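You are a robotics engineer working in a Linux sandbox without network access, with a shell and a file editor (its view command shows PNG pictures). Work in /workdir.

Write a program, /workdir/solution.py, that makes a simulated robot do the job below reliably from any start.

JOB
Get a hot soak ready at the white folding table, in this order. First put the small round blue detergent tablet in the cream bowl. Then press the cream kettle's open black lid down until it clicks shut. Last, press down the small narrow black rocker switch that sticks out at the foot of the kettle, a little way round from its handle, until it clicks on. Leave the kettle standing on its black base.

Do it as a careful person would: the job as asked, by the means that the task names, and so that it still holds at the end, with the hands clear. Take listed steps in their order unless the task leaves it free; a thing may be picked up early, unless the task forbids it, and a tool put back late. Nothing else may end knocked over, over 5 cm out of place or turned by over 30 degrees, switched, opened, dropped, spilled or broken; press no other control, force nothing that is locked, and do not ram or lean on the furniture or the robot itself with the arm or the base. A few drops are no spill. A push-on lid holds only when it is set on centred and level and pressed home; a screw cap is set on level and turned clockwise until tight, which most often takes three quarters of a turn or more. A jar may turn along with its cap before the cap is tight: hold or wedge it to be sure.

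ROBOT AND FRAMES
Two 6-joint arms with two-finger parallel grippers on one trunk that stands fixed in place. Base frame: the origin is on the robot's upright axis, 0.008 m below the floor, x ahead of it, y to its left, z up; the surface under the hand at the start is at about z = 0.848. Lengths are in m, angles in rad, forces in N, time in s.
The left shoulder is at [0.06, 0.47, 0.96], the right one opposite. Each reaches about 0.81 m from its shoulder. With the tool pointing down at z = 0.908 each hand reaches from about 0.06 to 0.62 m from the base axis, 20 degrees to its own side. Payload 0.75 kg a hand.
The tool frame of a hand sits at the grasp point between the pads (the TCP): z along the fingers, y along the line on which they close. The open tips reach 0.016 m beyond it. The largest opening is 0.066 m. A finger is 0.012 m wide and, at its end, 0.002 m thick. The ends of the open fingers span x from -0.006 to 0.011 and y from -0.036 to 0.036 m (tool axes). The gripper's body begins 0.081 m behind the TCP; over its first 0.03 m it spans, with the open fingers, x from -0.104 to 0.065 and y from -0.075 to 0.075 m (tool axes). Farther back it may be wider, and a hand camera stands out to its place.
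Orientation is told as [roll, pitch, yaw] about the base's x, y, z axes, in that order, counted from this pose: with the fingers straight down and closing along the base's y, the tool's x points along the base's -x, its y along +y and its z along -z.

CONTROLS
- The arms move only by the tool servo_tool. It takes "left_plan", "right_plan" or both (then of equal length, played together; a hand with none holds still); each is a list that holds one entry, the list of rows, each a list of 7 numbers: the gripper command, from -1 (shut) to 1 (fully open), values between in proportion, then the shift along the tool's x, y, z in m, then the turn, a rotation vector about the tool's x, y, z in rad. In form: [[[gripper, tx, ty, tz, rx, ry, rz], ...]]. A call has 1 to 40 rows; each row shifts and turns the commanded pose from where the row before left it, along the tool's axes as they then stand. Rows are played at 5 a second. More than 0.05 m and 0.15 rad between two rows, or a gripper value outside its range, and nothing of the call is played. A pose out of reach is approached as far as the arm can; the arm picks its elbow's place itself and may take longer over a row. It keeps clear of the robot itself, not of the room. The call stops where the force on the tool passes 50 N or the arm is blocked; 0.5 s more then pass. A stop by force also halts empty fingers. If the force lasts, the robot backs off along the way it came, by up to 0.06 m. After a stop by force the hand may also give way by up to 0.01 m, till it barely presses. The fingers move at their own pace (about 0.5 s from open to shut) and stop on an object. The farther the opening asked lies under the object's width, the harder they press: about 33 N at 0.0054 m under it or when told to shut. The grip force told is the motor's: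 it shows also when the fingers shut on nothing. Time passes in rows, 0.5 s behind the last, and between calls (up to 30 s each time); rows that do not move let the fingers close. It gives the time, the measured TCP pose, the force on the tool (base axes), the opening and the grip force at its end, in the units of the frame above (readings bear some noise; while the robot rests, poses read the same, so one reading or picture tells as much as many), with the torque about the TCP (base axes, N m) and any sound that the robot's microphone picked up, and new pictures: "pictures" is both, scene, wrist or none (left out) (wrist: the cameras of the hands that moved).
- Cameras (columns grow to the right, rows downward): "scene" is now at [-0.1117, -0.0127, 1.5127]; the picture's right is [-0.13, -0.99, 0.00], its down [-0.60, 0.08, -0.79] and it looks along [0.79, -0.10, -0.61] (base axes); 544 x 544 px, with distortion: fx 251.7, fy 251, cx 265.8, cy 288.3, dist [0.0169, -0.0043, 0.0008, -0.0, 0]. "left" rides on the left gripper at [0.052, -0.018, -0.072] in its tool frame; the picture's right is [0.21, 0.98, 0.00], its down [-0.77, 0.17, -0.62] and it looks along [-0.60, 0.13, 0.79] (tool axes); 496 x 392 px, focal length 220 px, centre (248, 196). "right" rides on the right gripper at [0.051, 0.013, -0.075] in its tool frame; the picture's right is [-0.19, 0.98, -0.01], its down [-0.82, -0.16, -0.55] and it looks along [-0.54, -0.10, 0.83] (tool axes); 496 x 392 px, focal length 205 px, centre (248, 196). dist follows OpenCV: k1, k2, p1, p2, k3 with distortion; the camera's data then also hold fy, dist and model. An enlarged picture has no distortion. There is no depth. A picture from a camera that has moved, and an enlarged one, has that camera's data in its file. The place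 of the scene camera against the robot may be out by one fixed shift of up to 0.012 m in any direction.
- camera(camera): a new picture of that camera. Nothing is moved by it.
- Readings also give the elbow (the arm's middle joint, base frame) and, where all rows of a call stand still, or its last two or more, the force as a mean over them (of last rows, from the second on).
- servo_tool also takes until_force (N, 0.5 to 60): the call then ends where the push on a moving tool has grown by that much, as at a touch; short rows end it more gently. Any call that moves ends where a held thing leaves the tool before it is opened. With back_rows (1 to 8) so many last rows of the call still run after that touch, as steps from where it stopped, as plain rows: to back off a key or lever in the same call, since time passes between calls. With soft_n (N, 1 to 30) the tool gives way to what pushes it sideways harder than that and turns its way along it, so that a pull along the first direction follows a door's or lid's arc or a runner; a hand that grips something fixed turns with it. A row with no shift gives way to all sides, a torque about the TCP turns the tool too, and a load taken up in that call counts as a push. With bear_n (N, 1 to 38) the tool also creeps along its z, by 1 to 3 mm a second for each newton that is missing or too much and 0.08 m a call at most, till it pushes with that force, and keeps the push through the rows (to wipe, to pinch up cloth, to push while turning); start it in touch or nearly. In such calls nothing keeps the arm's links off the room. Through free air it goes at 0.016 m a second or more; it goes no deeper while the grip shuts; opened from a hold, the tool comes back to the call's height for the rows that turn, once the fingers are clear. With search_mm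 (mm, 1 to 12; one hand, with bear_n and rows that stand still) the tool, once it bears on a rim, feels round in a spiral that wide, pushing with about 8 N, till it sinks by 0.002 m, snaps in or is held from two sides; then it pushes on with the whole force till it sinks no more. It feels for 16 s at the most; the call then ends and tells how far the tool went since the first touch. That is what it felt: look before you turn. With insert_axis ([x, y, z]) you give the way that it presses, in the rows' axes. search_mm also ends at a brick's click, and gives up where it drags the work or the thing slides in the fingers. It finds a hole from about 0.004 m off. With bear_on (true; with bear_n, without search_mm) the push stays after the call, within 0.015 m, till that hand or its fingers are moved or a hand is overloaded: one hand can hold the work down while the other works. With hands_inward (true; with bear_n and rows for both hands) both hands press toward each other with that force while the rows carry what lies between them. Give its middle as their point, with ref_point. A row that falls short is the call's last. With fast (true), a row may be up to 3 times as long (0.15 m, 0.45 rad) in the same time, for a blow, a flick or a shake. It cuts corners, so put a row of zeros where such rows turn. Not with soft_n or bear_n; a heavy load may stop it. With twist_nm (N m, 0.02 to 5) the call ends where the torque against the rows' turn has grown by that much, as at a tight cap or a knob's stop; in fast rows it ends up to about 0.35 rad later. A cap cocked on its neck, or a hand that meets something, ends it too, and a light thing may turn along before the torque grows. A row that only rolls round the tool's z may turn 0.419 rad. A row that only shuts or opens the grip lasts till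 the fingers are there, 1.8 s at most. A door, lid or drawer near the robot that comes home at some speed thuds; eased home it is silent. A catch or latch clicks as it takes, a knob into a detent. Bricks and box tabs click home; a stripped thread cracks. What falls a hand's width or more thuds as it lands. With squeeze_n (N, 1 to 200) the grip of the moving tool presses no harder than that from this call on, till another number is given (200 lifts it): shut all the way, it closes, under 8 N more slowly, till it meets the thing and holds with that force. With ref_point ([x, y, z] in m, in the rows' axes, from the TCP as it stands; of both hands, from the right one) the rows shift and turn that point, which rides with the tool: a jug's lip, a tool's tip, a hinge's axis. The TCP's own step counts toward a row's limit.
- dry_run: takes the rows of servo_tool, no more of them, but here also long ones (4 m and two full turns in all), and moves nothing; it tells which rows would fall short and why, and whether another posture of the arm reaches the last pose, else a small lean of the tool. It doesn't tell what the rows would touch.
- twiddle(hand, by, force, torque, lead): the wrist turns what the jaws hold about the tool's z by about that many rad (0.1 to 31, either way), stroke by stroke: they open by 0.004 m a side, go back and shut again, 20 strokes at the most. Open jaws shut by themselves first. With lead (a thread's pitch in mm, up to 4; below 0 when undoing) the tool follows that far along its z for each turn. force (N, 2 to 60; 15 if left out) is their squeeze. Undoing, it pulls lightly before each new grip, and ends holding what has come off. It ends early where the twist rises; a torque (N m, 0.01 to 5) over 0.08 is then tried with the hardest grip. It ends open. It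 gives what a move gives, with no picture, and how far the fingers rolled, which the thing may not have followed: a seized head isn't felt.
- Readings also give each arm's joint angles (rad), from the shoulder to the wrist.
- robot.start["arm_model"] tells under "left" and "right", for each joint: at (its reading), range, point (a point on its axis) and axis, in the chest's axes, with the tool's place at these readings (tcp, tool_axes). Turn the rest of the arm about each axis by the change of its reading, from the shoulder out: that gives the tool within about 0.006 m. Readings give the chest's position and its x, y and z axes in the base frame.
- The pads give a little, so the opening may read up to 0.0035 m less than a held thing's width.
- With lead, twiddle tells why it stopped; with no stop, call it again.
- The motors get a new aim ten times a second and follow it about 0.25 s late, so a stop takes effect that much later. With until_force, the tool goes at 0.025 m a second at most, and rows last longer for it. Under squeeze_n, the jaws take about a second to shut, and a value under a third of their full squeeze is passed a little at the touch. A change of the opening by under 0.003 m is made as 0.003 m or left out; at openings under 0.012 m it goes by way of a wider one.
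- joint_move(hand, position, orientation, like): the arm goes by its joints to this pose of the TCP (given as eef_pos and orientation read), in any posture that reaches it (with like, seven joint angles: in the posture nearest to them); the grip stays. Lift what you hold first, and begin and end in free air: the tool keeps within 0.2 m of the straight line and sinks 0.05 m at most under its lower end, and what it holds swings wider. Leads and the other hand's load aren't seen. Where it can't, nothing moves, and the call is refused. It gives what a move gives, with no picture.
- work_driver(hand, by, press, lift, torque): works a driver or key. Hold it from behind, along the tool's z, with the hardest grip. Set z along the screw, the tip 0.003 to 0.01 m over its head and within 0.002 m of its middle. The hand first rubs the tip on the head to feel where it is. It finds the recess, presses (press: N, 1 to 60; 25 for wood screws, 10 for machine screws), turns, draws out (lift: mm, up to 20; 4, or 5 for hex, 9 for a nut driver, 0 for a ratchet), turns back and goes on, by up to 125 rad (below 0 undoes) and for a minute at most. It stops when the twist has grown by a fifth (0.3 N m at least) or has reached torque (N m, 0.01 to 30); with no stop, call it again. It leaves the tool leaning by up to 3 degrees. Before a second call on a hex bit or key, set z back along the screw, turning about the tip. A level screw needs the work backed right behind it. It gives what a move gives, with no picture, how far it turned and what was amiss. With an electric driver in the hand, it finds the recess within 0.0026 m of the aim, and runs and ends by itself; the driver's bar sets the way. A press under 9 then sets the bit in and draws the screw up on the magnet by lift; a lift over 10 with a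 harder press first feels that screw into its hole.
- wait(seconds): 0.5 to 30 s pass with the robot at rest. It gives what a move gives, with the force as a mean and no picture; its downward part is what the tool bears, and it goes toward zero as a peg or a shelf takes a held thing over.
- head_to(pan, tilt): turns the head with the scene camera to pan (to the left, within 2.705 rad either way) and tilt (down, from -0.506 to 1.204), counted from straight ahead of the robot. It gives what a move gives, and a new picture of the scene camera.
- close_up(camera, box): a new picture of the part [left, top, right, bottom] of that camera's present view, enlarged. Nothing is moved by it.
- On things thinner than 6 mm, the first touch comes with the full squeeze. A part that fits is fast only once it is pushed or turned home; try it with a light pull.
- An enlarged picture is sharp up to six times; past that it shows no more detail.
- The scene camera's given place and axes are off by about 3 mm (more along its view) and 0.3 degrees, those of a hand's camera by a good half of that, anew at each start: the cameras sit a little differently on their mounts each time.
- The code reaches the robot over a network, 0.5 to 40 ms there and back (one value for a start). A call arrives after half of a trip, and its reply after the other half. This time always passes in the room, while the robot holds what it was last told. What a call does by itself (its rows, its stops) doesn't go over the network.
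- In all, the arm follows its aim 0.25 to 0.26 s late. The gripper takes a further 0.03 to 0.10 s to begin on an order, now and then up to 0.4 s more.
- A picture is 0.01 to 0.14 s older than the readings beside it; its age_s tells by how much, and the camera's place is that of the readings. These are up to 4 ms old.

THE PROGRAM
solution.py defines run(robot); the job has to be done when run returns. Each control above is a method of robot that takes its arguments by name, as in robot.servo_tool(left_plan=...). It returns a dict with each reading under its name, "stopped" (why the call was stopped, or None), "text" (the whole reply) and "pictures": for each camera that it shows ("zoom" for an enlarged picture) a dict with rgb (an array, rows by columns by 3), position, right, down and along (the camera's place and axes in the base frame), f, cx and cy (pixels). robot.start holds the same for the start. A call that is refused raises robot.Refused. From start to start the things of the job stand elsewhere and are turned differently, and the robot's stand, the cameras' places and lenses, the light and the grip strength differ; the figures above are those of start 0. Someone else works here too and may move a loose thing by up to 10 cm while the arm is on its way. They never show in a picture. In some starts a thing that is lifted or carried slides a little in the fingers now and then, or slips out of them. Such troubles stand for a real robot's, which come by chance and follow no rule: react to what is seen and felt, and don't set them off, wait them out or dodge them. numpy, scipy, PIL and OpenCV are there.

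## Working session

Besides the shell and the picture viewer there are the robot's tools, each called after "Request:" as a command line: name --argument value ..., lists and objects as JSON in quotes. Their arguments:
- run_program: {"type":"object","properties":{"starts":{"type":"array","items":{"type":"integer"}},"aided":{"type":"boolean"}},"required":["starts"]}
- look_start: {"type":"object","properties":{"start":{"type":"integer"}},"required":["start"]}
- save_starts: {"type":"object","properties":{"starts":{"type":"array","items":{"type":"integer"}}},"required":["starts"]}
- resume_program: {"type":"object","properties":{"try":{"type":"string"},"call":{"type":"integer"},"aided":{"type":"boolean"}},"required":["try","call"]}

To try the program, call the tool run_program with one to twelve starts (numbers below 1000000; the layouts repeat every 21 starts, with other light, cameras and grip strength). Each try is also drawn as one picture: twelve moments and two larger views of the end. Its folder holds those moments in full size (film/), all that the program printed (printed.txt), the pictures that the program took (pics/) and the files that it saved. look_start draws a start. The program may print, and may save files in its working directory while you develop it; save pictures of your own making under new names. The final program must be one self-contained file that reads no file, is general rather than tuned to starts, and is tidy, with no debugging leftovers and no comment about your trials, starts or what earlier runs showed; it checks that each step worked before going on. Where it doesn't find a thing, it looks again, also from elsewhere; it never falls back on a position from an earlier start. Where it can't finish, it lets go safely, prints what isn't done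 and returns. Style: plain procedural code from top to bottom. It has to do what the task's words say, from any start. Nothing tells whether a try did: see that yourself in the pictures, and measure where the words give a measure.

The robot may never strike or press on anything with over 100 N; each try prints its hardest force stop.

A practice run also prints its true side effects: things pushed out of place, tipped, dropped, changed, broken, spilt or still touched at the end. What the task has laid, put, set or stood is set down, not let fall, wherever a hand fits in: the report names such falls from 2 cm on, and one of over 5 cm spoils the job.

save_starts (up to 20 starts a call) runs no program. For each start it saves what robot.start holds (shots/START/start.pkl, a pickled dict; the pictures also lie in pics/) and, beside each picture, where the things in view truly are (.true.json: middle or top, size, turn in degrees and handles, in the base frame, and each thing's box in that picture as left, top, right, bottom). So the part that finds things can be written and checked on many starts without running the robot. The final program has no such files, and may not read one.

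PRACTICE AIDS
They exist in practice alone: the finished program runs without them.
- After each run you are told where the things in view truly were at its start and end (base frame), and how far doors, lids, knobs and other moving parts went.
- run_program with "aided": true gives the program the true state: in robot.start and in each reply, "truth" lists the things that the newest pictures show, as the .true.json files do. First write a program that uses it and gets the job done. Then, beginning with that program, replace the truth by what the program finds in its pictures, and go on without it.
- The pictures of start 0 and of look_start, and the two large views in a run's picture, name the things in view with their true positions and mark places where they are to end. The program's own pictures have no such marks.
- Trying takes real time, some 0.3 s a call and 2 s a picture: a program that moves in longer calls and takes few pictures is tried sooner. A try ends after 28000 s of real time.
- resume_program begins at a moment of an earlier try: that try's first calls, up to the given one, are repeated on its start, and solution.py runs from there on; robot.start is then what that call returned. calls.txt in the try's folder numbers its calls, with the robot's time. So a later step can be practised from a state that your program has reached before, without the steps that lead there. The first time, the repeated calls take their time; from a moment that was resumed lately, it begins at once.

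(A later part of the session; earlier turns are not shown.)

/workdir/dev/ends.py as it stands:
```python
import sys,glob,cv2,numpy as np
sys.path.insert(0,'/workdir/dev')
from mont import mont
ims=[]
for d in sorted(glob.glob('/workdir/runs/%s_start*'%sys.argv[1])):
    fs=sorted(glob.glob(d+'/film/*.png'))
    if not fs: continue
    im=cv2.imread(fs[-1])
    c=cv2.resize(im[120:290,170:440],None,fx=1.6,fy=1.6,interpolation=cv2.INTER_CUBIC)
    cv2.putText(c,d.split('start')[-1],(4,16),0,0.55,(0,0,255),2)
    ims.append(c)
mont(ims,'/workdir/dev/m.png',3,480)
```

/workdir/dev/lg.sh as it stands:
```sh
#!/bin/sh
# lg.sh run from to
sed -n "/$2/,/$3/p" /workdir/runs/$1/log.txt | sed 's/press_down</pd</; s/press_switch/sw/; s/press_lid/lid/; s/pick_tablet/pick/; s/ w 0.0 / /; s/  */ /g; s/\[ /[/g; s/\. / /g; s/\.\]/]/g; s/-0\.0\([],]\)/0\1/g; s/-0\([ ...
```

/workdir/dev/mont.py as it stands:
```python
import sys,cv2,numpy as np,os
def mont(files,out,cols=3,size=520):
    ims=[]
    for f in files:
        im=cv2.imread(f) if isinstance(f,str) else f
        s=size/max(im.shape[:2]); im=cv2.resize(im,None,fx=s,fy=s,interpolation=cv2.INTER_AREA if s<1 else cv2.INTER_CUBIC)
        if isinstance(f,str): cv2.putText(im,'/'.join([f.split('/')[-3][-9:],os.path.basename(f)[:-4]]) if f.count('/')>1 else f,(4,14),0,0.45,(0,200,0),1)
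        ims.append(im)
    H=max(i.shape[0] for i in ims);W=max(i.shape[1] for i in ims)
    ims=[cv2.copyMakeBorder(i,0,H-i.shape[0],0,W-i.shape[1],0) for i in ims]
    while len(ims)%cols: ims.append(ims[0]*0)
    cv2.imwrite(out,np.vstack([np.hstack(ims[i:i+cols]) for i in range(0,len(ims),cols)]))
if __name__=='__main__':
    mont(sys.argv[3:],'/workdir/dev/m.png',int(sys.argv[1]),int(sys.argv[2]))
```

Request:
run_program --starts '[1012,1013,1014,1015,1016,1017,1018,1019,1020,1021,1023,1024]'

```text
start 1012: the program ran to its end; ended at 139 s after 145 calls; force stops 0; side effects: none; picture: runs/034_start1012/film.png
truly, at the start (base frame, m): detergent tablet middle [0.555, -0.383, 0.854], turned 66.0 degrees; kettle lid middle [0.511, 0.037, 1.12], turned to 81.8 degrees (shut 0.0, open 82.0); kettle switch middle [0.508, 0.135, 0.884], turned to 0.0 degrees (shut 0.0, open 14.0)
truly, at the end (base frame, m): detergent tablet middle [0.579, -0.173, 0.858], turned 87.0 degrees; kettle lid middle [0.562, 0.038, 1.062], turned to -0.0 degrees (shut 0.0, open 82.0); kettle switch middle [0.509, 0.134, 0.874], turned to 14.0 degrees (shut 0.0, open 14.0)
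truly, parts that move: kettle lid turns from 0 (shut) to 82 (open) degrees: 81.8 at the start, -0 to 81.8 on the way, -0 at the end; kettle switch turns from 0 (shut) to 14 (open) degrees: 0 at the start, 0 to 14 on the way, 14 at the end
Done: put the tablet in the bowl
Done: shut the kettle's lid
Done: switch the kettle on

start 1013: the program ran to its end; ended at 132 s after 137 calls; force stops 0; side effects: none; picture: runs/034_start1013/film.png
truly, at the start (base frame, m): detergent tablet middle [0.294, -0.265, 0.84], turned 164.0 degrees; kettle lid middle [0.496, 0.008, 1.089], turned to 81.8 degrees (shut 0.0, open 82.0); kettle switch middle [0.496, 0.101, 0.867], turned to -0.0 degrees (shut 0.0, open 14.0); starch bowl middle [0.488, -0.265, 0.869], turned -72.0 degrees
truly, at the end (base frame, m): detergent tablet middle [0.491, -0.268, 0.844], turned 148.0 degrees; starch bowl top [0.489, -0.265, 0.835], turned -72.0 degrees; kettle lid middle [0.544, 0.007, 1.035], turned to -0.0 degrees (shut 0.0, open 82.0); kettle switch middle [0.498, 0.099, 0.858], turned to 14.0 degrees (shut 0.0, open 14.0); starch bowl middle [0.489, -0.265, 0.869], turned -72.0 degrees
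truly, parts that move: kettle lid turns from 0 (shut) to 82 (open) degrees: 81.8 at the start, -0 to 81.8 on the way, -0 at the end; kettle switch turns from 0 (shut) to 14 (open) degrees: -0 at the start, -0 to 14 on the way, 14 at the end
Done: put the tablet in the bowl
Done: shut the kettle's lid
Done: switch the kettle on

start 1014: the program ran to its end; ended at 226 s after 252 calls; force stops 0; side effects: none; picture: runs/034_start1014/film.png
truly, at the start (base frame, m): detergent tablet middle [0.428, -0.336, 0.85], turned -40.0 degrees; kettle lid middle [0.5, 0.078, 1.119], turned to 81.8 degrees (shut 0.0, open 82.0); kettle switch middle [0.49, 0.176, 0.88], turned to 0.0 degrees (shut 0.0, open 14.0)
truly, at the end (base frame, m): kettle lid middle [0.551, 0.082, 1.06], turned to -0.0 degrees (shut 0.0, open 82.0); kettle switch middle [0.491, 0.176, 0.87], turned to 14.0 degrees (shut 0.0, open 14.0)
truly, parts that move: kettle lid turns from 0 (shut) to 82 (open) degrees: 81.8 at the start, -0 to 81.8 on the way, -0 at the end; kettle switch turns from 0 (shut) to 14 (open) degrees: 0 at the start, 0 to 14 on the way, 14 at the end
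Done: put the tablet in the bowl
Done: shut the kettle's lid
Done: switch the kettle on

start 1015: the program ran to its end; ended at 129 s after 128 calls; force stops 0; side effects: none; picture: runs/034_start1015/film.png
truly, at the start (base frame, m): detergent tablet middle [0.333, -0.305, 0.843], turned -92.0 degrees; kettle lid middle [0.538, -0.006, 1.112], turned to 81.8 degrees (shut 0.0, open 82.0); kettle switch middle [0.541, 0.093, 0.873], turned to 0.0 degrees (shut 0.0, open 14.0)
truly, at the end (base frame, m): detergent tablet middle [0.616, -0.203, 0.847], turned -96.0 degrees; kettle lid middle [0.589, -0.009, 1.053], turned to -0.0 degrees (shut 0.0, open 82.0); kettle switch middle [0.541, 0.092, 0.864], turned to 14.0 degrees (shut 0.0, open 14.0)
truly, parts that move: kettle lid turns from 0 (shut) to 82 (open) degrees: 81.8 at the start, -0 to 81.8 on the way, -0 at the end; kettle switch turns from 0 (shut) to 14 (open) degrees: 0 at the start, 0 to 14 on the way, 14 at the end
Done: put the tablet in the bowl
Done: shut the kettle's lid
Done: switch the kettle on

start 1016: the program ran to its end; ended at 125 s after 127 calls; force stops 0; side effects: none; picture: runs/034_start1016/film.png
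truly, at the start (base frame, m): detergent tablet middle [0.427, -0.214, 0.855], turned 162.0 degrees; kettle lid middle [0.509, 0.024, 1.138], turned to 81.7 degrees (shut 0.0, open 82.0); kettle switch middle [0.495, 0.126, 0.887], turned to 0.0 degrees (shut 0.0, open 14.0); starch bowl middle [0.518, -0.329, 0.884], turned 11.0 degrees
truly, at the end (base frame, m): detergent tablet middle [0.521, -0.334, 0.859], turned 147.0 degrees; starch bowl top [0.518, -0.329, 0.85], turned 11.0 degrees; kettle lid middle [0.562, 0.029, 1.076], turned to -0.0 degrees (shut 0.0, open 82.0); kettle switch middle [0.496, 0.126, 0.877], turned to 14.0 degrees (shut 0.0, open 14.0); starch bowl middle [0.518, -0.329, 0.884], turned 11.0 degrees; flat basin stopper middle [0.374, -0.15, 0.859], turned 96.0 degrees
truly, parts that move: kettle lid turns from 0 (shut) to 82 (open) degrees: 81.7 at the start, -0 to 81.7 on the way, -0 at the end; kettle switch turns from 0 (shut) to 14 (open) degrees: 0 at the start, 0 to 14 on the way, 14 at the end
Done: put the tablet in the bowl
Done: shut the kettle's lid
Done: switch the kettle on

start 1017: the program ran to its end; ended at 172 s after 168 calls; force stops 0; side effects: none; picture: runs/034_start1017/film.png
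truly, at the start (base frame, m): detergent tablet middle [0.545, -0.388, 0.846], turned -57.0 degrees; kettle lid middle [0.537, -0.006, 1.114], turned to 81.8 degrees (shut 0.0, open 82.0); kettle switch middle [0.545, 0.092, 0.876], turned to 0.0 degrees (shut 0.0, open 14.0); flat basin stopper middle [0.432, -0.196, 0.851], turned 84.0 degrees
truly, at the end (base frame, m): detergent tablet middle [0.626, -0.224, 0.85], turned -112.0 degrees; kettle lid middle [0.588, -0.012, 1.056], turned to -0.0 degrees (shut 0.0, open 82.0); kettle switch middle [0.546, 0.091, 0.867], turned to 14.0 degrees (shut 0.0, open 14.0); flat basin stopper middle [0.432, -0.196, 0.851], turned 84.0 degrees
truly, parts that move: kettle lid turns from 0 (shut) to 82 (open) degrees: 81.8 at the start, -0 to 81.8 on the way, -0 at the end; kettle switch turns from 0 (shut) to 14 (open) degrees: 0 at the start, 0 to 14 on the way, 14 at the end
Done: put the tablet in the bowl
Done: shut the kettle's lid
Done: switch the kettle on

start 1018: the program ran to its end; ended at 153 s after 161 calls; force stops 0; side effects: none; picture: runs/034_start1018/film.png
truly, at the start (base frame, m): detergent tablet middle [0.34, -0.345, 0.856], turned 164.0 degrees; kettle lid middle [0.484, 0.044, 1.123], turned to 81.8 degrees (shut 0.0, open 82.0); kettle switch middle [0.479, 0.141, 0.886], turned to 0.0 degrees (shut 0.0, open 14.0); starch bowl middle [0.509, -0.257, 0.886], turned 13.0 degrees
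truly, at the end (base frame, m): detergent tablet middle [0.51, -0.258, 0.86], turned 174.0 degrees; starch bowl top [0.509, -0.257, 0.852], turned 13.0 degrees; kettle lid middle [0.535, 0.045, 1.065], turned to -0.0 degrees (shut 0.0, open 82.0); kettle switch middle [0.481, 0.141, 0.877], turned to 14.0 degrees (shut 0.0, open 14.0); starch bowl middle [0.509, -0.257, 0.886], turned 13.0 degrees
truly, parts that move: kettle lid turns from 0 (shut) to 82 (open) degrees: 81.8 at the start, -0 to 81.8 on the way, -0 at the end; kettle switch turns from 0 (shut) to 14 (open) degrees: 0 at the start, 0 to 14 on the way, 14 at the end
Done: put the tablet in the bowl
Done: shut the kettle's lid
Done: switch the kettle on

start 1019: the program ran to its end; ended at 144 s after 155 calls; force stops 0; side effects: none; picture: runs/034_start1019/film.png
truly, at the start (base frame, m): detergent tablet middle [0.494, -0.369, 0.839], turned 39.0 degrees; kettle lid middle [0.482, -0.003, 1.113], turned to 81.7 degrees (shut 0.0, open 82.0); kettle switch middle [0.488, 0.098, 0.87], turned to 0.0 degrees (shut 0.0, open 14.0); flat basin stopper middle [0.425, -0.198, 0.843], turned 85.0 degrees
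truly, at the end (base frame, m): detergent tablet middle [0.585, -0.253, 0.843], turned 51.0 degrees; starch bowl top [0.594, -0.252, 0.834], turned 125.0 degrees; kettle lid middle [0.533, -0.007, 1.053], turned to -0.0 degrees (shut 0.0, open 82.0); kettle switch middle [0.488, 0.096, 0.86], turned to 14.0 degrees (shut 0.0, open 14.0); flat basin stopper middle [0.425, -0.198, 0.843], turned 85.0 degrees
truly, parts that move: kettle lid turns from 0 (shut) to 82 (open) degrees: 81.7 at the start, -0 to 81.7 on the way, -0 at the end; kettle switch turns from 0 (shut) to 14 (open) degrees: 0 at the start, 0 to 14 on the way, 14 at the end
Done: put the tablet in the bowl
Done: shut the kettle's lid
Done: switch the kettle on

start 1020: the program ran to its end; ended at 140 s after 138 calls; force stops 0; side effects: none; picture: runs/034_start1020/film.png
truly, at the start (base frame, m): detergent tablet middle [0.334, -0.329, 0.84], turned 11.0 degrees; kettle lid middle [0.515, 0.024, 1.122], turned to 81.7 degrees (shut 0.0, open 82.0); kettle switch middle [0.51, 0.127, 0.872], turned to 0.0 degrees (shut 0.0, open 14.0)
truly, at the end (base frame, m): detergent tablet middle [0.612, -0.214, 0.844], turned 15.0 degrees; kettle lid middle [0.568, 0.025, 1.061], turned to -0.0 degrees (shut 0.0, open 82.0); kettle switch middle [0.511, 0.126, 0.862], turned to 14.0 degrees (shut 0.0, open 14.0)
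truly, parts that move: kettle lid turns from 0 (shut) to 82 (open) degrees: 81.7 at the start, -0 to 81.7 on the way, -0 at the end; kettle switch turns from 0 (shut) to 14 (open) degrees: 0 at the start, 0 to 14 on the way, 14 at the end
Done: put the tablet in the bowl
Done: shut the kettle's lid
Done: switch the kettle on

start 1021: the program ran to its end; ended at 120 s after 124 calls; force stops 0; side effects: none; picture: runs/034_start1021/film.png
truly, at the start (base frame, m): detergent tablet middle [0.336, -0.298, 0.841], turned -133.0 degrees; kettle lid middle [0.504, 0.029, 1.112], turned to 81.7 degrees (shut 0.0, open 82.0); kettle switch middle [0.501, 0.129, 0.872], turned to 0.0 degrees (shut 0.0, open 14.0); starch bowl middle [0.535, -0.298, 0.871], turned 108.0 degrees; flat basin stopper middle [0.349, -0.209, 0.846], turned 90.0 degrees
truly, at the end (base frame, m): detergent tablet middle [0.539, -0.301, 0.845], turned -147.0 degrees; kettle lid middle [0.555, 0.029, 1.053], turned to -0.0 degrees (shut 0.0, open 82.0); kettle switch middle [0.502, 0.128, 0.862], turned to 14.0 degrees (shut 0.0, open 14.0); starch bowl middle [0.535, -0.298, 0.871], turned 108.0 degrees; flat basin stopper middle [0.349, -0.209, 0.846], turned 90.0 degrees
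truly, parts that move: kettle lid turns from 0 (shut) to 82 (open) degrees: 81.7 at the start, -0 to 81.7 on the way, -0 at the end; kettle switch turns from 0 (shut) to 14 (open) degrees: 0 at the start, 0 to 14 on the way, 14 at the end
Done: put the tablet in the bowl
Done: shut the kettle's lid
Done: switch the kettle on

start 1023: the program ran to its end; ended at 131 s after 133 calls; force stops 0; side effects: none; picture: runs/034_start1023/film.png
truly, at the start (base frame, m): detergent tablet middle [0.45, -0.249, 0.856], turned -114.0 degrees; kettle lid middle [0.507, 0.051, 1.12], turned to 81.8 degrees (shut 0.0, open 82.0); kettle switch middle [0.494, 0.147, 0.885], turned to -0.0 degrees (shut 0.0, open 14.0)
truly, at the end (base frame, m): detergent tablet middle [0.624, -0.169, 0.86], turned -133.0 degrees; kettle lid middle [0.556, 0.057, 1.062], turned to -0.0 degrees (shut 0.0, open 82.0); kettle switch middle [0.494, 0.147, 0.876], turned to 14.0 degrees (shut 0.0, open 14.0)
truly, parts that move: kettle lid turns from 0 (shut) to 82 (open) degrees: 81.8 at the start, -0 to 81.8 on the way, -0 at the end; kettle switch turns from 0 (shut) to 14 (open) degrees: -0 at the start, -0 to 14 on the way, 14 at the end
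Done: put the tablet in the bowl
Done: shut the kettle's lid
Done: switch the kettle on

start 1024: the program ran to its end; ended at 250 s after 288 calls; force stops 1, the hardest at 50 N; side effects: none; picture: runs/034_start1024/film.png
truly, at the start (base frame, m): detergent tablet middle [0.605, -0.516, 0.851], turned -4.0 degrees; kettle lid middle [0.528, -0.188, 1.117], turned to 81.8 degrees (shut 0.0, open 82.0); kettle switch middle [0.522, -0.091, 0.881], turned to 0.0 degrees (shut 0.0, open 14.0); flat basin stopper middle [0.555, -0.387, 0.856], turned 92.0 degrees; kettle middle [0.55, -0.187, 0.958], turned -178.0 degrees
truly, at the end (base frame, m): kettle lid middle [0.58, -0.189, 1.059], turned to -0.0 degrees (shut 0.0, open 82.0); kettle switch middle [0.525, -0.093, 0.871], turned to 14.0 degrees (shut 0.0, open 14.0); flat basin stopper middle [0.555, -0.387, 0.856], turned 93.0 degrees
truly, parts that move: kettle lid turns from 0 (shut) to 82 (open) degrees: 81.8 at the start, -0 to 81.8 on the way, -0 at the end; kettle switch turns from 0 (shut) to 14 (open) degrees: 0 at the start, 0 to 14 on the way, 14 at the end
Done: put the tablet in the bowl
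Done: shut the kettle's lid
Done: switch the kettle on
```

```bash
cd /workdir && python dev/ends.py 034; grep -n -i -v -E "servo_tool$|camera$|close_up$" runs/034_start1024/calls.txt | head -20; grep -n -E "camera|wait|close_up" runs/034_start1024/calls.txt | cut -d: -f2 | tr '\n' ';' | cut -c1-2500
```

```text
1:1 1.3 s head_to
278:278 235.3 s wait
2 1.3 s camera;3 1.4 s close_up;4 2.1 s camera;5 2.2 s close_up;6 2.4 s camera;7 2.5 s camera;8 2.5 s close_up;10 6.5 s camera;11 6.9 s camera;12 7.0 s close_up;15 9.6 s camera;19 12.9 s camera;66 54.3 s camera;67 54.4 s close_up;68 54.5 s camera;69 54.6 s close_up;70 55.0 s camera;71 55.1 s close_up;72 55.2 s camera;73 55.3 s camera;74 55.4 s close_up;76 59.0 s camera;80 62.5 s camera;84 65.6 s camera;86 66.8 s camera;91 74.5 s camera;92 74.7 s camera;93 74.8 s close_up;110 90.8 s camera;111 90.8 s close_up;113 94.7 s camera;114 94.8 s close_up;115 95.2 s camera;116 95.3 s close_up;117 95.4 s camera;118 95.5 s close_up;119 96.2 s camera;120 96.2 s close_up;121 96.9 s camera;122 97.0 s close_up;124 100.5 s camera;125 100.7 s camera;126 100.8 s close_up;128 102.4 s camera;130 104.0 s camera;167 138.2 s camera;168 138.4 s close_up;169 138.5 s camera;170 138.6 s close_up;172 141.6 s camera;173 141.9 s camera;174 142.0 s close_up;177 151.1 s camera;201 172.4 s camera;202 172.5 s close_up;204 176.2 s camera;205 176.4 s camera;206 176.6 s close_up;230 198.6 s camera;232 200.6 s camera;278 235.3 s wait;285 249.6 s camera;286 249.7 s close_up;287 250.2 s camera;288 250.3 s close_up;
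```

View /workdir/dev/m.png

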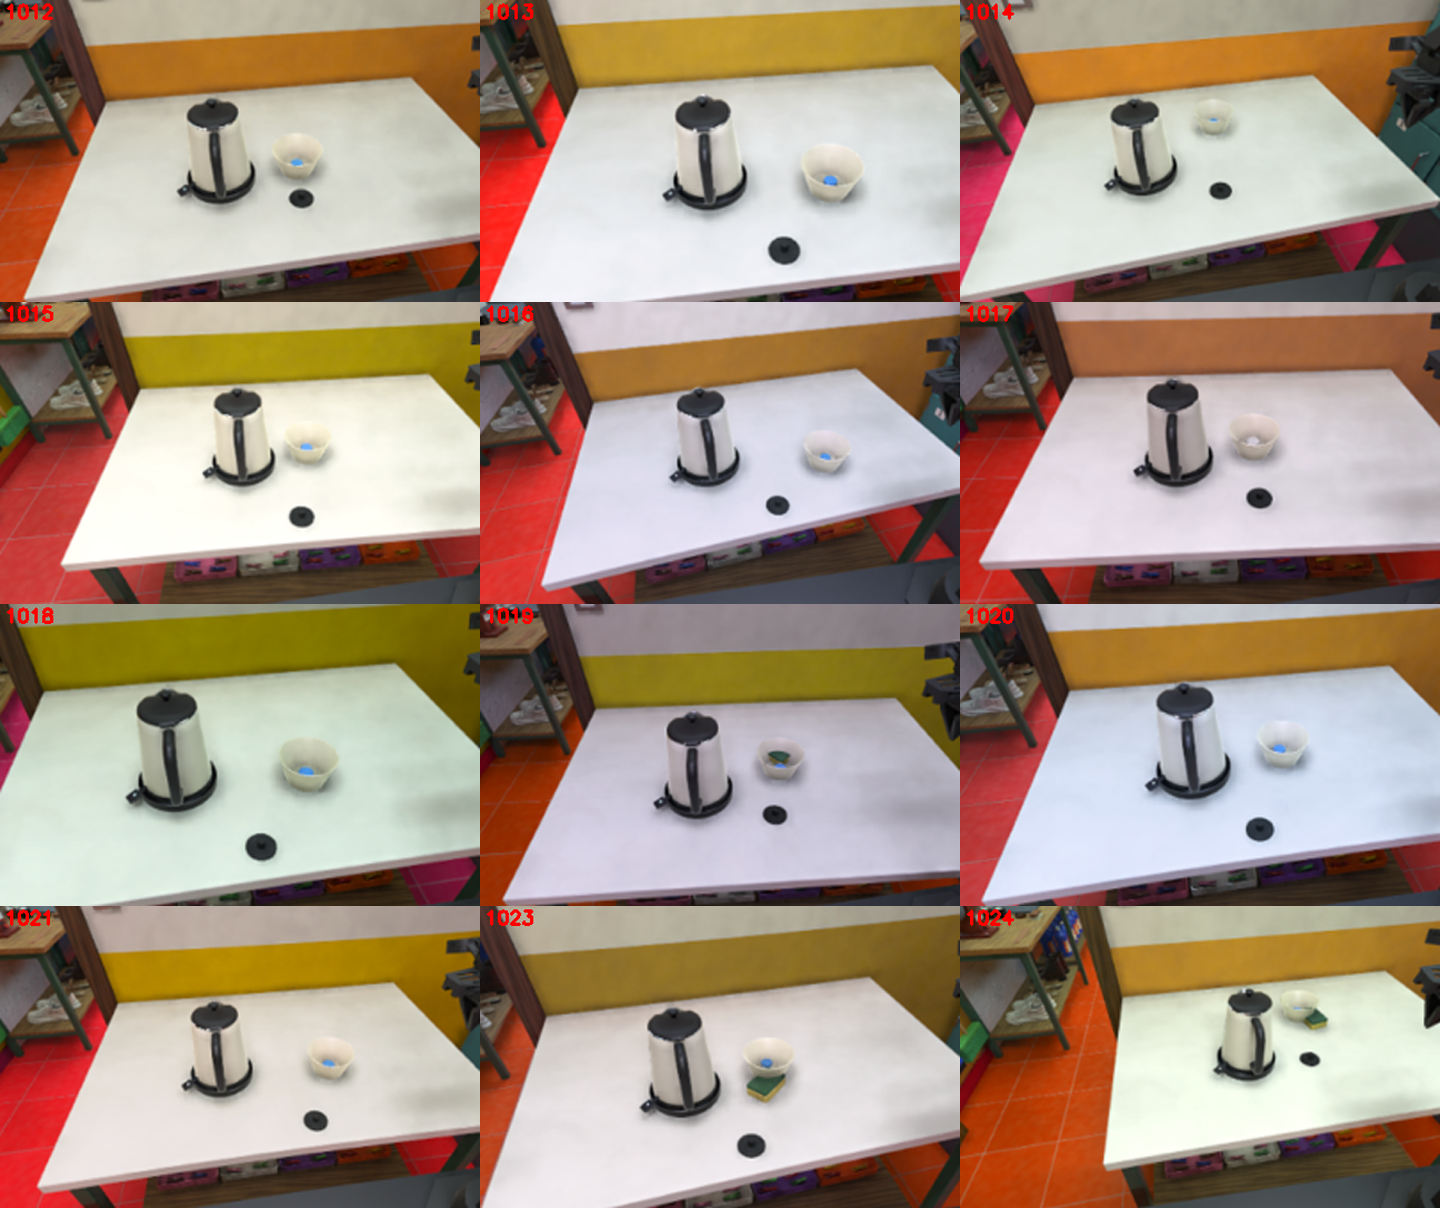

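```bash
cd /workdir && ls runs/034_start1017/pics | grep png | tr '\n' ' '; echo; ls runs/034_start1024/pics | grep png | tr '\n' ' '; python - <<'E'
import sys,glob
sys.path.insert(0,'dev')
from mont import mont
fs=sorted(glob.glob('runs/034_start1017/pics/*_right.png'))[1:]
z=sorted(glob.glob('runs/034_start1017/pics/*_zoom.png'))
mont(z[1:3]+fs[:14],'dev/m.png',4,340)
fs=sorted(glob.glob('runs/034_start1024/pics/*_right.png'))[1:]
z=sorted(glob.glob('runs/034_start1024/pics/*_zoom.png'))
l=sorted(glob.glob('runs/034_start1024/pics/*_left.png'))[1:]
mont(fs[6:13]+l+z[-3:],'dev/m2.png',4,340)
E
```

```text
000_left.png 000_right.png 000_scene.png 001_scene.png 002_scene.png 003_zoom.png 004_scene.png 005_zoom.png 006_scene.png 007_scene.png 008_zoom.png 010_right.png 014_right.png 017_right.png 019_right.png 029_scene.png 030_zoom.png 031_scene.png 032_zoom.png 033_scene.png 034_zoom.png 035_zoom.png 036_scene.png 037_zoom.png 038_zoom.png 040_right.png 041_zoom.png 045_right.png 047_right.png 049_right.png 056_right.png 057_scene.png 058_zoom.png 079_right.png 080_zoom.png 083_scene.png 084_zoom.png 086_right.png 087_scene.png 088_zoom.png 092_right.png 108_scene.png 109_zoom.png 111_right.png 112_scene.png 113_zoom.png 154_left.png 157_left.png 186_scene.png 187_zoom.png 188_scene.png 189_zoom.png 
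000_left.png 000_right.png 000_scene.png 001_scene.png 002_scene.png 003_zoom.png 004_scene.png 005_zoom.png 006_scene.png 007_scene.png 008_zoom.png 010_right.png 011_scene.png 012_zoom.png 015_right.png 020_right.png 074_scene.png 075_zoom.png 076_scene.png 077_zoom.png 078_scene.png 079_zoom.png 080_scene.png 081_scene.png 082_zoom.png 084_right.png 089_right.png 093_right.png 096_right.png 102_right.png 103_scene.png 104_zoom.png 124_right.png 125_zoom.png 127_scene.png 128_zoom.png 129_scene.png 130_zoom.png 131_scene.png 132_zoom.png 133_scene.png 134_zoom.png 135_scene.png 136_zoom.png 138_right.png 139_scene.png 140_zoom.png 142_right.png 144_right.png 186_scene.png 187_zoom.png 188_scene.png 189_zoom.png 191_right.png 192_scene.png 193_zoom.png 197_right.png 223_scene.png 224_zoom.png 226_right.png 227_scene.png 228_zoom.png 254_left.png 256_left.png 313_scene.png 314_zoom.png 315_scene.png 316_zoom.png 
```

View /workdir/dev/m.png

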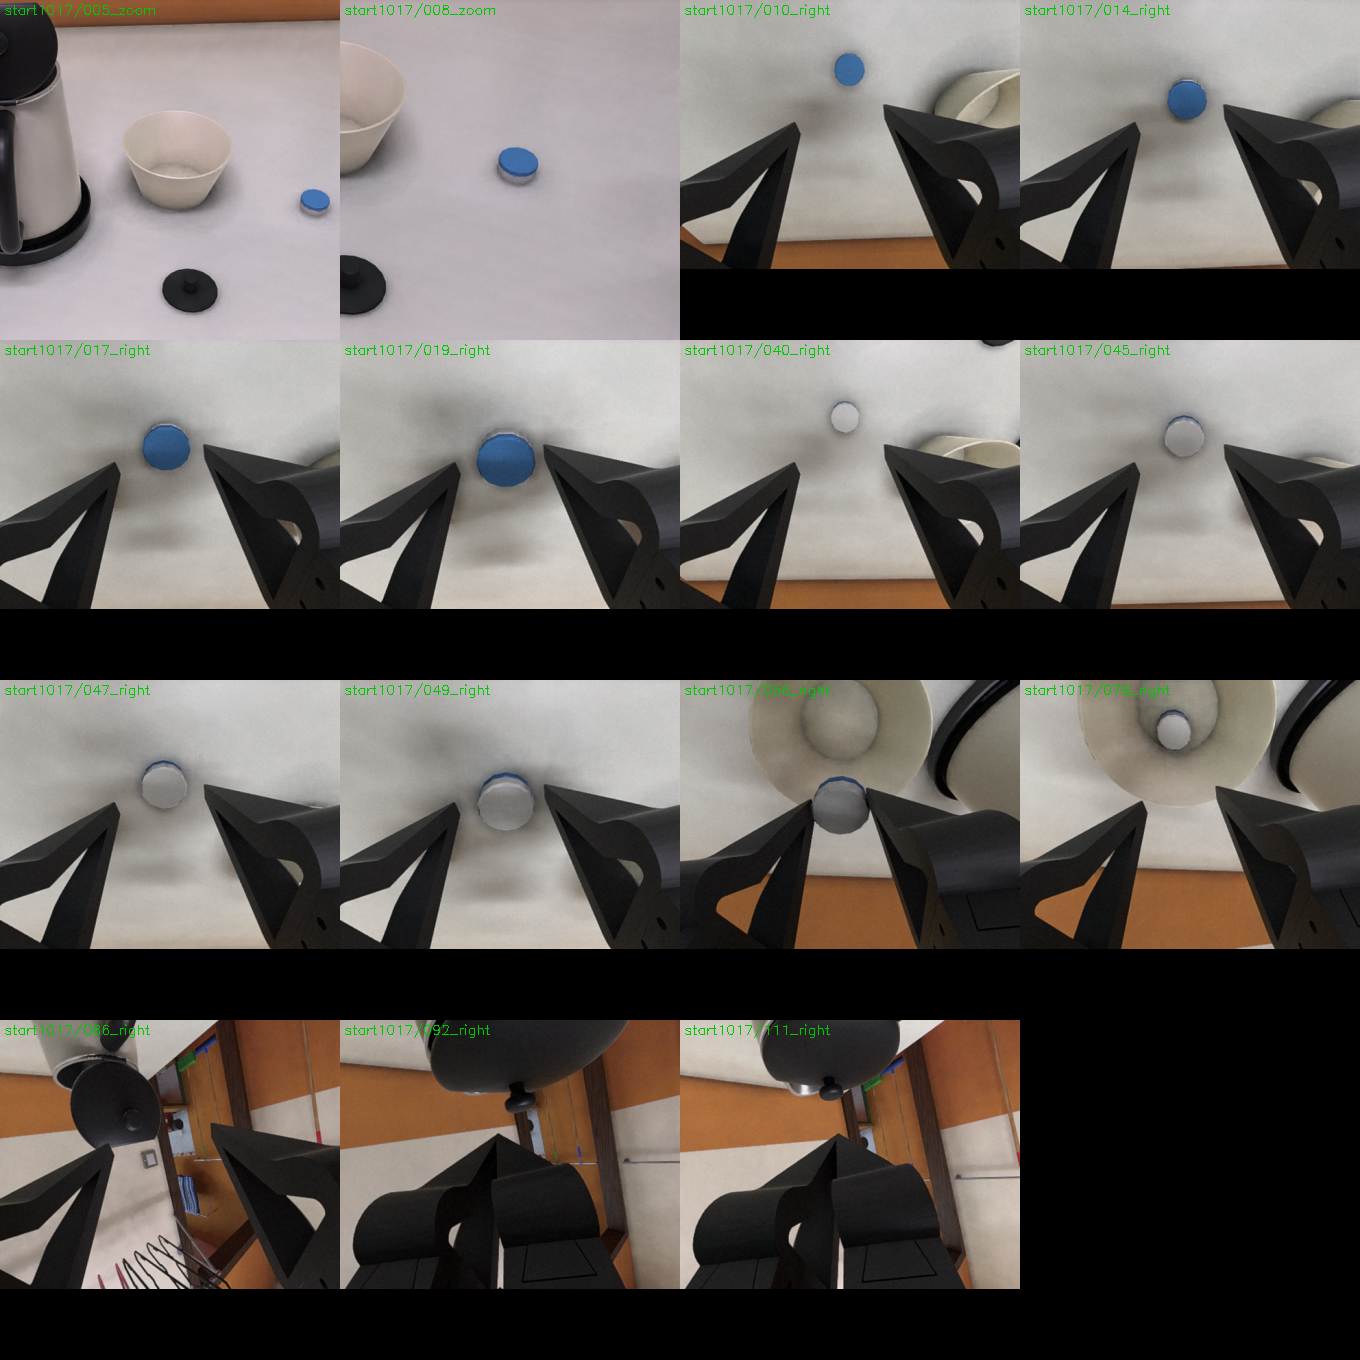

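View /workdir/dev/m2.png

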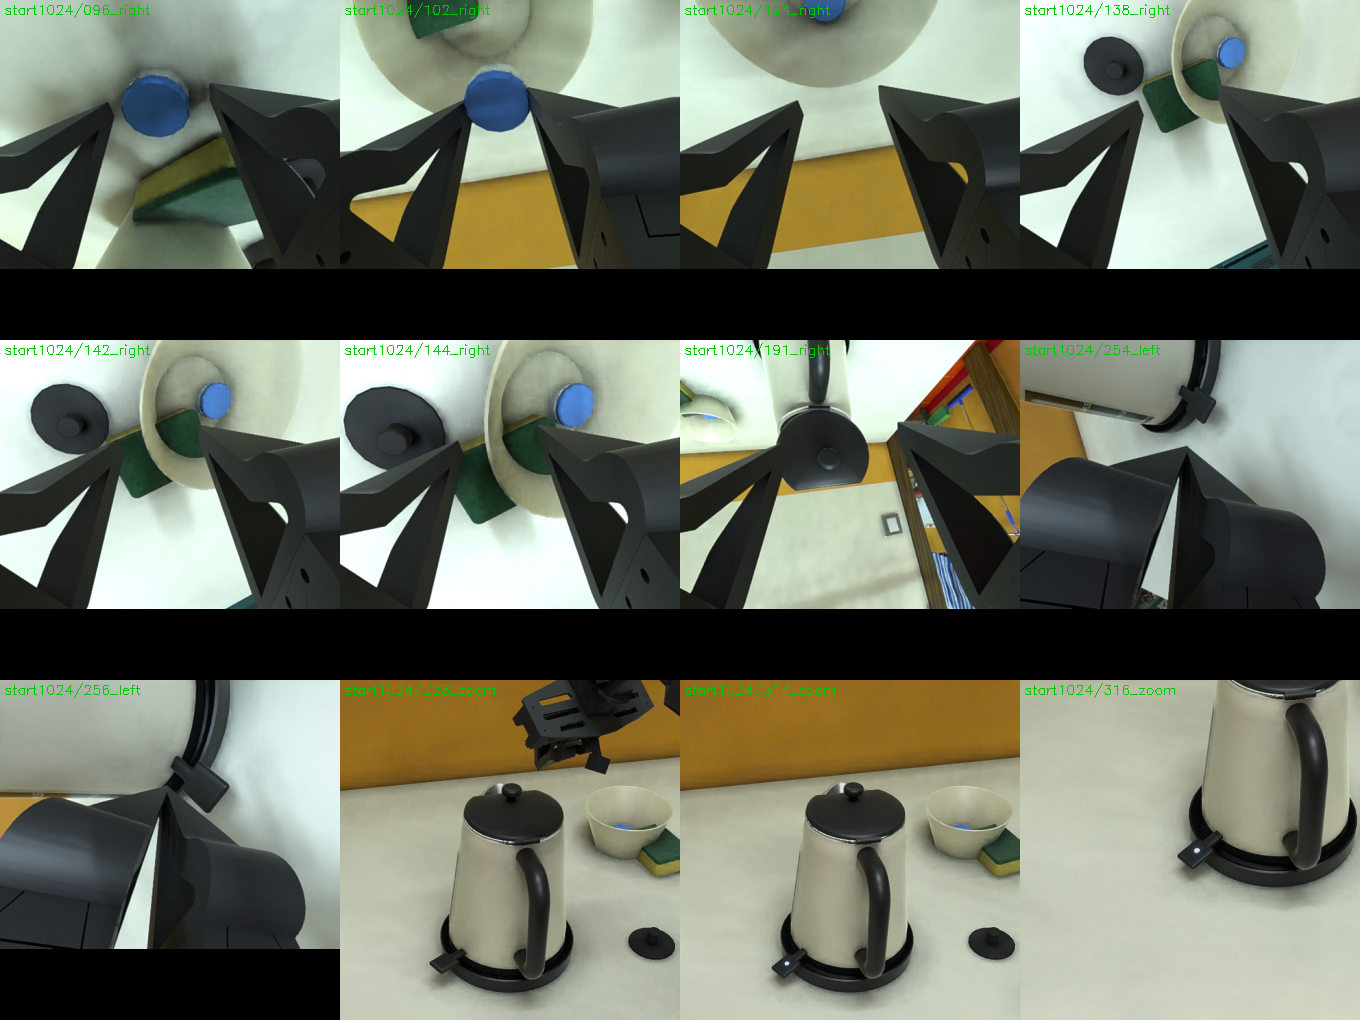

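```bash
cd /workdir && grep -H wait runs/03[34]_start*/calls.txt | head; ls dev | tr '\n' ' '; cat dev/build.sh; for f in dev/x_*.py; do echo "== $f"; head -30 $f; done | head -90
```

```text
runs/034_start1017/calls.txt:21 17.8 s wait
runs/034_start1017/calls.txt:23 19.8 s wait
runs/034_start1024/calls.txt:278 235.3 s wait
bowlfit.py bowlfit2.py build.sh bw.py bw.sh cal.py cal2.py coarse.py col.py cream.py ed.py ends.py grip.py jt.py l2.sh lg.sh lib0.py m.png m1.png m2.png main.py main_v1.py main_v2.py main_v3.py main_v4.py main_v5.py main_v6.py mont.py ov.py ov.txt ov0.png ov1.png ov2.png ov3.png ov4.png ov5.png ov6.png ridge.py showfits.py sp.png sp.py stiff.py sumry.py swfit.py t_edge.py t_flip.py truth.py vis.py wrap.py x_flip.py x_tab.py #!/bin/sh
# development build: log goes to log.txt so that the run's reply stays short
cd /workdir; cat dev/main.py dev/wrap.py $@ > solution.py
cat >> solution.py <<'X'
import builtins as _b
_logf = open('log.txt', 'w')
def print(*a, **k):
    _b.print(*a, file=_logf, flush=True)
    if str(a[0]).startswith(('Stopped',)): _b.print(*a)
X
== dev/x_flip.py

def _flip(job):
    global grasp_axes
    look_for(job, "kettle", find_kettle); look_for(job, "bowl", find_bowl); t = look_for(job, "tablet", find_tablet)
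    keep = grasp_axes
    grasp_axes = lambda *a: turn("yz", [0.25, t["place"][3] + np.pi / 2]) @ FINGERS_DOWN
    held = pick_tablet(job, "right")
    grasp_axes = keep
    p, R = read_pose(job, "right")
    axis = turn("z", t["place"][3]) @ [1, 0, 0]
    lift(job, "right", p[2] + 0.06)
    R2 = Rotation.from_rotvec(axis * 1.2).as_matrix() @ R
    move(job, "right", p + 0.06 * UP, R2)
    move(job, "right", p + 0.012 * UP, R2, within=0.003)
    set_opening(job, "right", 0.06)
    lift(job, "right", p[2] + 0.1)
    rest(job, "right")
    for k in range(2):
        close_up(job, take_view(job, "scene"), p, 0.1)
    print(_ST['n'], _truth()['detergent tablet'])
    del job["picked_at"]
    _put(job)
    raise RuntimeError("test over")
_put = put_tablet_in_bowl
put_tablet_in_bowl = _flip
== dev/x_tab.py

def shut_lid(job): raise RuntimeError("test over")
```

```bash
cd /workdir && cat dev/l2.sh; cat dev/wrap*.py 2>/dev/null | head -90; cat dev/sumry.py | head -60
```

```text
#!/bin/sh
sh /workdir/dev/lg.sh "$1" "$2" "$3" | sed 's/ \[81.*, 0.0\]//; s/turn \[[^]]*\]//; s/ size.*//; s/ F \[[^]]*\]//; s/place_tablet/place/; s/slide_bowl/slide/'


# ================= development wrapper =================
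import pickle as _pk, time as _tm, traceback as _tb
np.set_printoptions(precision=4, suppress=True, linewidth=200)
_LOG, _FITS, _ST = [], [], {"n": 0}
def _truth():
    return {a['name'] + ('_top' if 'top' in a else ''): a for a in _ST.get('truth') or []}
class _Proxy:
    def __init__(s, r): s._r = r; s.start = r.start; s.Refused = r.Refused; _ST['truth'] = r.start.get('truth')
    def __getattr__(s, name):
        f = getattr(s._r, name)
        def g(**k):
            r = f(**k); _ST['n'] += 1
            if r.get('truth'): _ST['truth'] = r['truth']
            for p in r['pictures'].values(): p['n'] = _ST['n']
            if name == 'wait': r['stopped'] = _ST.get('stopped')
            _ST['stopped'] = r.get('stopped')
            if r.get('heard') and name != 'servo_tool': print('   HEARD', name, r['heard'])
            return r
        return g
def _wrap(name, after):
    f = globals()[name]
    def g(*a, **k):
        r = f(*a, **k); after(r, *a, **k); return r
    globals()[name] = g
def _after_play(ok, job, hand, poses, *a, **k):
    r = job['reading']; p, R = read_pose(job, hand); T = _truth(); s = ''
    who = '<'.join([f.name for f in _tb.extract_stack()[::-1] if f.name not in ('g', '_after_play')][:2])
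    if 'detergent tablet' in T and np.linalg.norm(T['detergent tablet']['centre'] - p) < 0.06:
        s += f" tab-tcp {np.round((T['detergent tablet']['centre'] - p) * 1000)} foot {T['detergent tablet']['foot_top_z'][0]} tilt {T['detergent tablet']['tilt']}"
    _LOG.append(dict({k: v for k, v in r.items() if k not in ('pictures', 'text')}, n=_ST['n'], hand=hand, command=poses[-1], who=who, truth=T))
    if 'kettle switch' in T and 'kettle lid' in T:
        k_ = np.r_[T['kettle switch']['pivot'], T['kettle lid']['pivot']]; d_ = np.round((k_ - _ST.get('k', k_)) * 1000); _ST['k'] = k_
        if np.abs(d_).max() > 0: s += f" KETTLE MOVED {d_}"
    if 'starch bowl' in T:
        k_ = np.array(T['starch bowl']['centre']); d_ = np.round((k_ - _ST.get('b', k_)) * 1000); _ST['b'] = k_
        if np.abs(d_).max() > 0: s += f" BOWL MOVED {d_} tilt {T['starch bowl']['tilt']} yaw {T['starch bowl']['yaw']} foot {T['starch bowl']['foot_top_z'][0]}"
    o_ = 'left' if hand == 'right' else 'right'
    if o_ in job['unloaded']: s += f" other {load(job, o_):.0f}"
    s += ' ' + str([T[n]['now'] for n in ('kettle lid', 'kettle switch') if n in T])
    print(f"  {_ST['n']:3d} {r['time']:5.1f} {hand[0]} {who} {p} err {np.round((p - poses[-1][0]) * 1000)} lean {np.degrees(np.arccos(min(1,-R[2,2]))):.0f} F {np.round(r[hand+'_contact_force']).astype(int)} L {load(job, hand):.0f} w {r[hand+'_width']}{s}", *[f'{k.upper()}:{r[k]}' for k in ('heard', 'stopped') if r.get(k)])
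_wrap('play', _after_play)
def _after_fit(r, view, thing, spread, search):
    _FITS.append(dict(view={k: v for k, v in view.items() if k not in ('light', 'pale', 'black', 'blue', 'cream')}, thing=dict(thing, place=thing['place'].copy(), view=None), spread=spread, search=search, result=dict(r, fit=r['fit'].copy(), view=None), truth=_truth(), who=[f.name for f in _tb.extract_stack()]))
_wrap('fitted', _after_fit)
def _show(name):
    def after(r, *a, **k):
        if r is None: print(f"{_ST['n']} {name}: None", f"last match {_FITS[-1]['result']['match']:.2f}" if _FITS else ''); return
        T = _truth(); e = ''
        key = {'blue': 'detergent tablet', 'cream': 'starch bowl'}.get(r['colour'])
        if key in T: e = f"ERR {np.round((r['place'][:3] - np.r_[T[key]['centre'][:2], T[key]['foot_top_z'][0]]) * 1000)} size {T[key]['size']}"
        if key is None and 'kettle switch' in T and 'kettle lid' in T: e = f"ERR sw {np.round((placed(SWITCH_TOP, r['place']) - T['kettle switch']['handles'][0]) * 1000)} hinge {np.round((placed(LID_HINGE, r['place']) - T['kettle lid']['pivot']) * 1000)}"
        print(f"{_ST['n']} {name} {r['colour']}: {r['place']} turn {np.round(np.degrees(r['fit'][6:]), 1)} match {r['match']:.2f}{' lid %.1f' % r['lid'] if 'lid' in r else ''}{' TIPPED %.1f' % r['tipped'] if r.get('tipped') else ''} {e}")
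    _wrap(name, after)
for _n in ('find_kettle', 'find_bowl', 'find_tablet', 'sight', 'sight_tablet'): _show(_n)
for _n in ('lamp_lit', 'look_into_bowl', 'way_nearer', 'hold_kettle', 'press_lid', 'press_switch', 'place_tablet'): _wrap(_n, lambda r, *a, _n=_n, **k: print(_ST['n'], _n, '->', r))
_wrap('release_pose', lambda r, job, hand, held, opening, c: print('release_pose', r[0], 'contents', len(c), 'lean', np.degrees(np.arccos(min(1,-r[1][2, 2]))).round(), 'R', apart(for_hand(job, job['bowl'])['place'], SHOULDER[hand]).round(3), 'gap', round(clearance(job, obstacles(dict(job, clutter=[])), hand, for_hand(job, job['bowl'])['place'][:3] + r[0], r[1], opening), 4)))
_run = run
def run(robot):
    t = _tm.process_time()
    for h in SHOULDER:
        if h not in robot.start['pictures']: robot.start['pictures'][h] = robot.camera(camera=h)['pictures'][h]
    try: _run(_Proxy(robot))
    finally:
        _pk.dump(dict(log=_LOG, model=robot.start.get('arm_model')), open('readings.pkl', 'wb'))
        _pk.dump(_FITS, open('fits.pkl', 'wb')); print('cpu', round(_tm.process_time() - t, 1))
import sys,pickle,glob,re,numpy as np
for d in sorted(glob.glob(f'/workdir/runs/{sys.argv[1]}_start*'),key=lambda s:int(s.split('start')[1])):
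    L=pickle.load(open(d+'/readings.pkl','rb'))['log']; t=open(d+'/log.txt').read()
    s=int(d.split('start')[1]); o=f"{s}(L{s%21})"
    B=[r['truth']['starch bowl'] for r in L if 'starch bowl' in r['truth']]
    if B: o+=f" bowl {np.linalg.norm(np.subtract(B[-1]['centre'],B[0]['centre']))*1000:.0f}mm {B[-1]['yaw']-B[0]['yaw']:.0f}d"
    K=np.array([r['truth']['kettle lid']['pivot'] for r in L if 'kettle lid' in r['truth']])
    if len(K): o+=f" kettle max {np.linalg.norm(K-K[0],axis=1).max()*1000:.0f} end {np.linalg.norm(K[-1]-K[0])*1000:.0f}"
    rel=[r['truth'].get('detergent tablet') for r in L if r['who']=='set_down<place_tablet']; 
    T=[r['truth']['detergent tablet'] for r in L if 'detergent tablet' in r['truth']]
    if rel and rel[-1]: o+=f" drop {(rel[-1]['centre'][2]-T[-1]['centre'][2])*1000:.0f}"
    o+=f" Fmax {max(np.linalg.norm(r[r['hand']+'_contact_force']) for r in L):.0f}"
    for k in ('find_kettle','find_bowl','sight black','sight cream','sight_tablet'):
        m=[float(x) for x in re.findall(k+r'[^N\n]* match ([\d.]+)',t)]; o+=f" {min(m) if m else '-'}"
    o+=' '+str(re.findall(r'(\d+ \w+): None',t))+str([x for x in re.findall(r'(\d+ \w+) -> False',t)])+str([(r['n'],r['who'][:22],(r.get('stopped') or r.get('heard'))[:14]) for r in L if r.get('stopped') or (r.get('heard') and r['heard']!='click')])
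    o+=f" picks {t.count('set_opening<pick')} done {t.count('Done:')}"
    print(o.replace('[]','').replace("'",''))
```

```bash
cd /workdir && sh dev/build.sh && cat dev/lg.sh
```

```text
#!/bin/sh
# lg.sh run from to
sed -n "/$2/,/$3/p" /workdir/runs/$1/log.txt | sed 's/press_down</pd</; s/press_switch/sw/; s/press_lid/lid/; s/pick_tablet/pick/; s/ w 0.0 / /; s/  */ /g; s/\[ /[/g; s/\. / /g; s/\.\]/]/g; s/-0\.0\([],]\)/0\1/g; s/-0\([] ]\)/0\1/g' | cut -c1-190
```

Request:
run_program --starts '[1024,1017]' --aided true

```text
start 1024: the program ran to its end; ended at 239 s after 269 calls; force stops 0; side effects: none; picture: runs/035_start1024/film.png
truly, at the start (base frame, m): detergent tablet middle [0.605, -0.516, 0.851], turned -4.0 degrees; kettle lid middle [0.528, -0.188, 1.117], turned to 81.8 degrees (shut 0.0, open 82.0); kettle switch middle [0.522, -0.091, 0.881], turned to 0.0 degrees (shut 0.0, open 14.0); flat basin stopper middle [0.555, -0.387, 0.856], turned 92.0 degrees; kettle middle [0.55, -0.187, 0.958], turned -178.0 degrees
truly, at the end (base frame, m): kettle lid middle [0.578, -0.186, 1.059], turned to -0.0 degrees (shut 0.0, open 82.0); kettle switch middle [0.522, -0.092, 0.871], turned to 14.0 degrees (shut 0.0, open 14.0); flat basin stopper middle [0.555, -0.387, 0.856], turned 92.0 degrees; kettle middle [0.55, -0.187, 0.958], turned -178.0 degrees
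truly, parts that move: kettle lid turns from 0 (shut) to 82 (open) degrees: 81.8 at the start, -0 to 81.8 on the way, -0 at the end; kettle switch turns from 0 (shut) to 14 (open) degrees: 0 at the start, 0 to 14 on the way, 14 at the end

start 1017: the program ran to its end; ended at 141 s after 138 calls; force stops 0; side effects: none; picture: runs/035_start1017/film.png
truly, at the start (base frame, m): detergent tablet middle [0.545, -0.388, 0.846], turned -57.0 degrees; kettle lid middle [0.537, -0.006, 1.114], turned to 81.8 degrees (shut 0.0, open 82.0); kettle switch middle [0.545, 0.092, 0.876], turned to 0.0 degrees (shut 0.0, open 14.0); flat basin stopper middle [0.432, -0.196, 0.851], turned 84.0 degrees
truly, at the end (base frame, m): detergent tablet middle [0.622, -0.223, 0.85], turned -49.0 degrees; kettle lid middle [0.588, -0.012, 1.056], turned to -0.0 degrees (shut 0.0, open 82.0); kettle switch middle [0.546, 0.091, 0.867], turned to 14.0 degrees (shut 0.0, open 14.0); flat basin stopper middle [0.432, -0.196, 0.851], turned 84.0 degrees
truly, parts that move: kettle lid turns from 0 (shut) to 82 (open) degrees: 81.8 at the start, -0 to 81.8 on the way, -0 at the end; kettle switch turns from 0 (shut) to 14 (open) degrees: 0 at the start, 0 to 14 on the way, 14 at the end
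```

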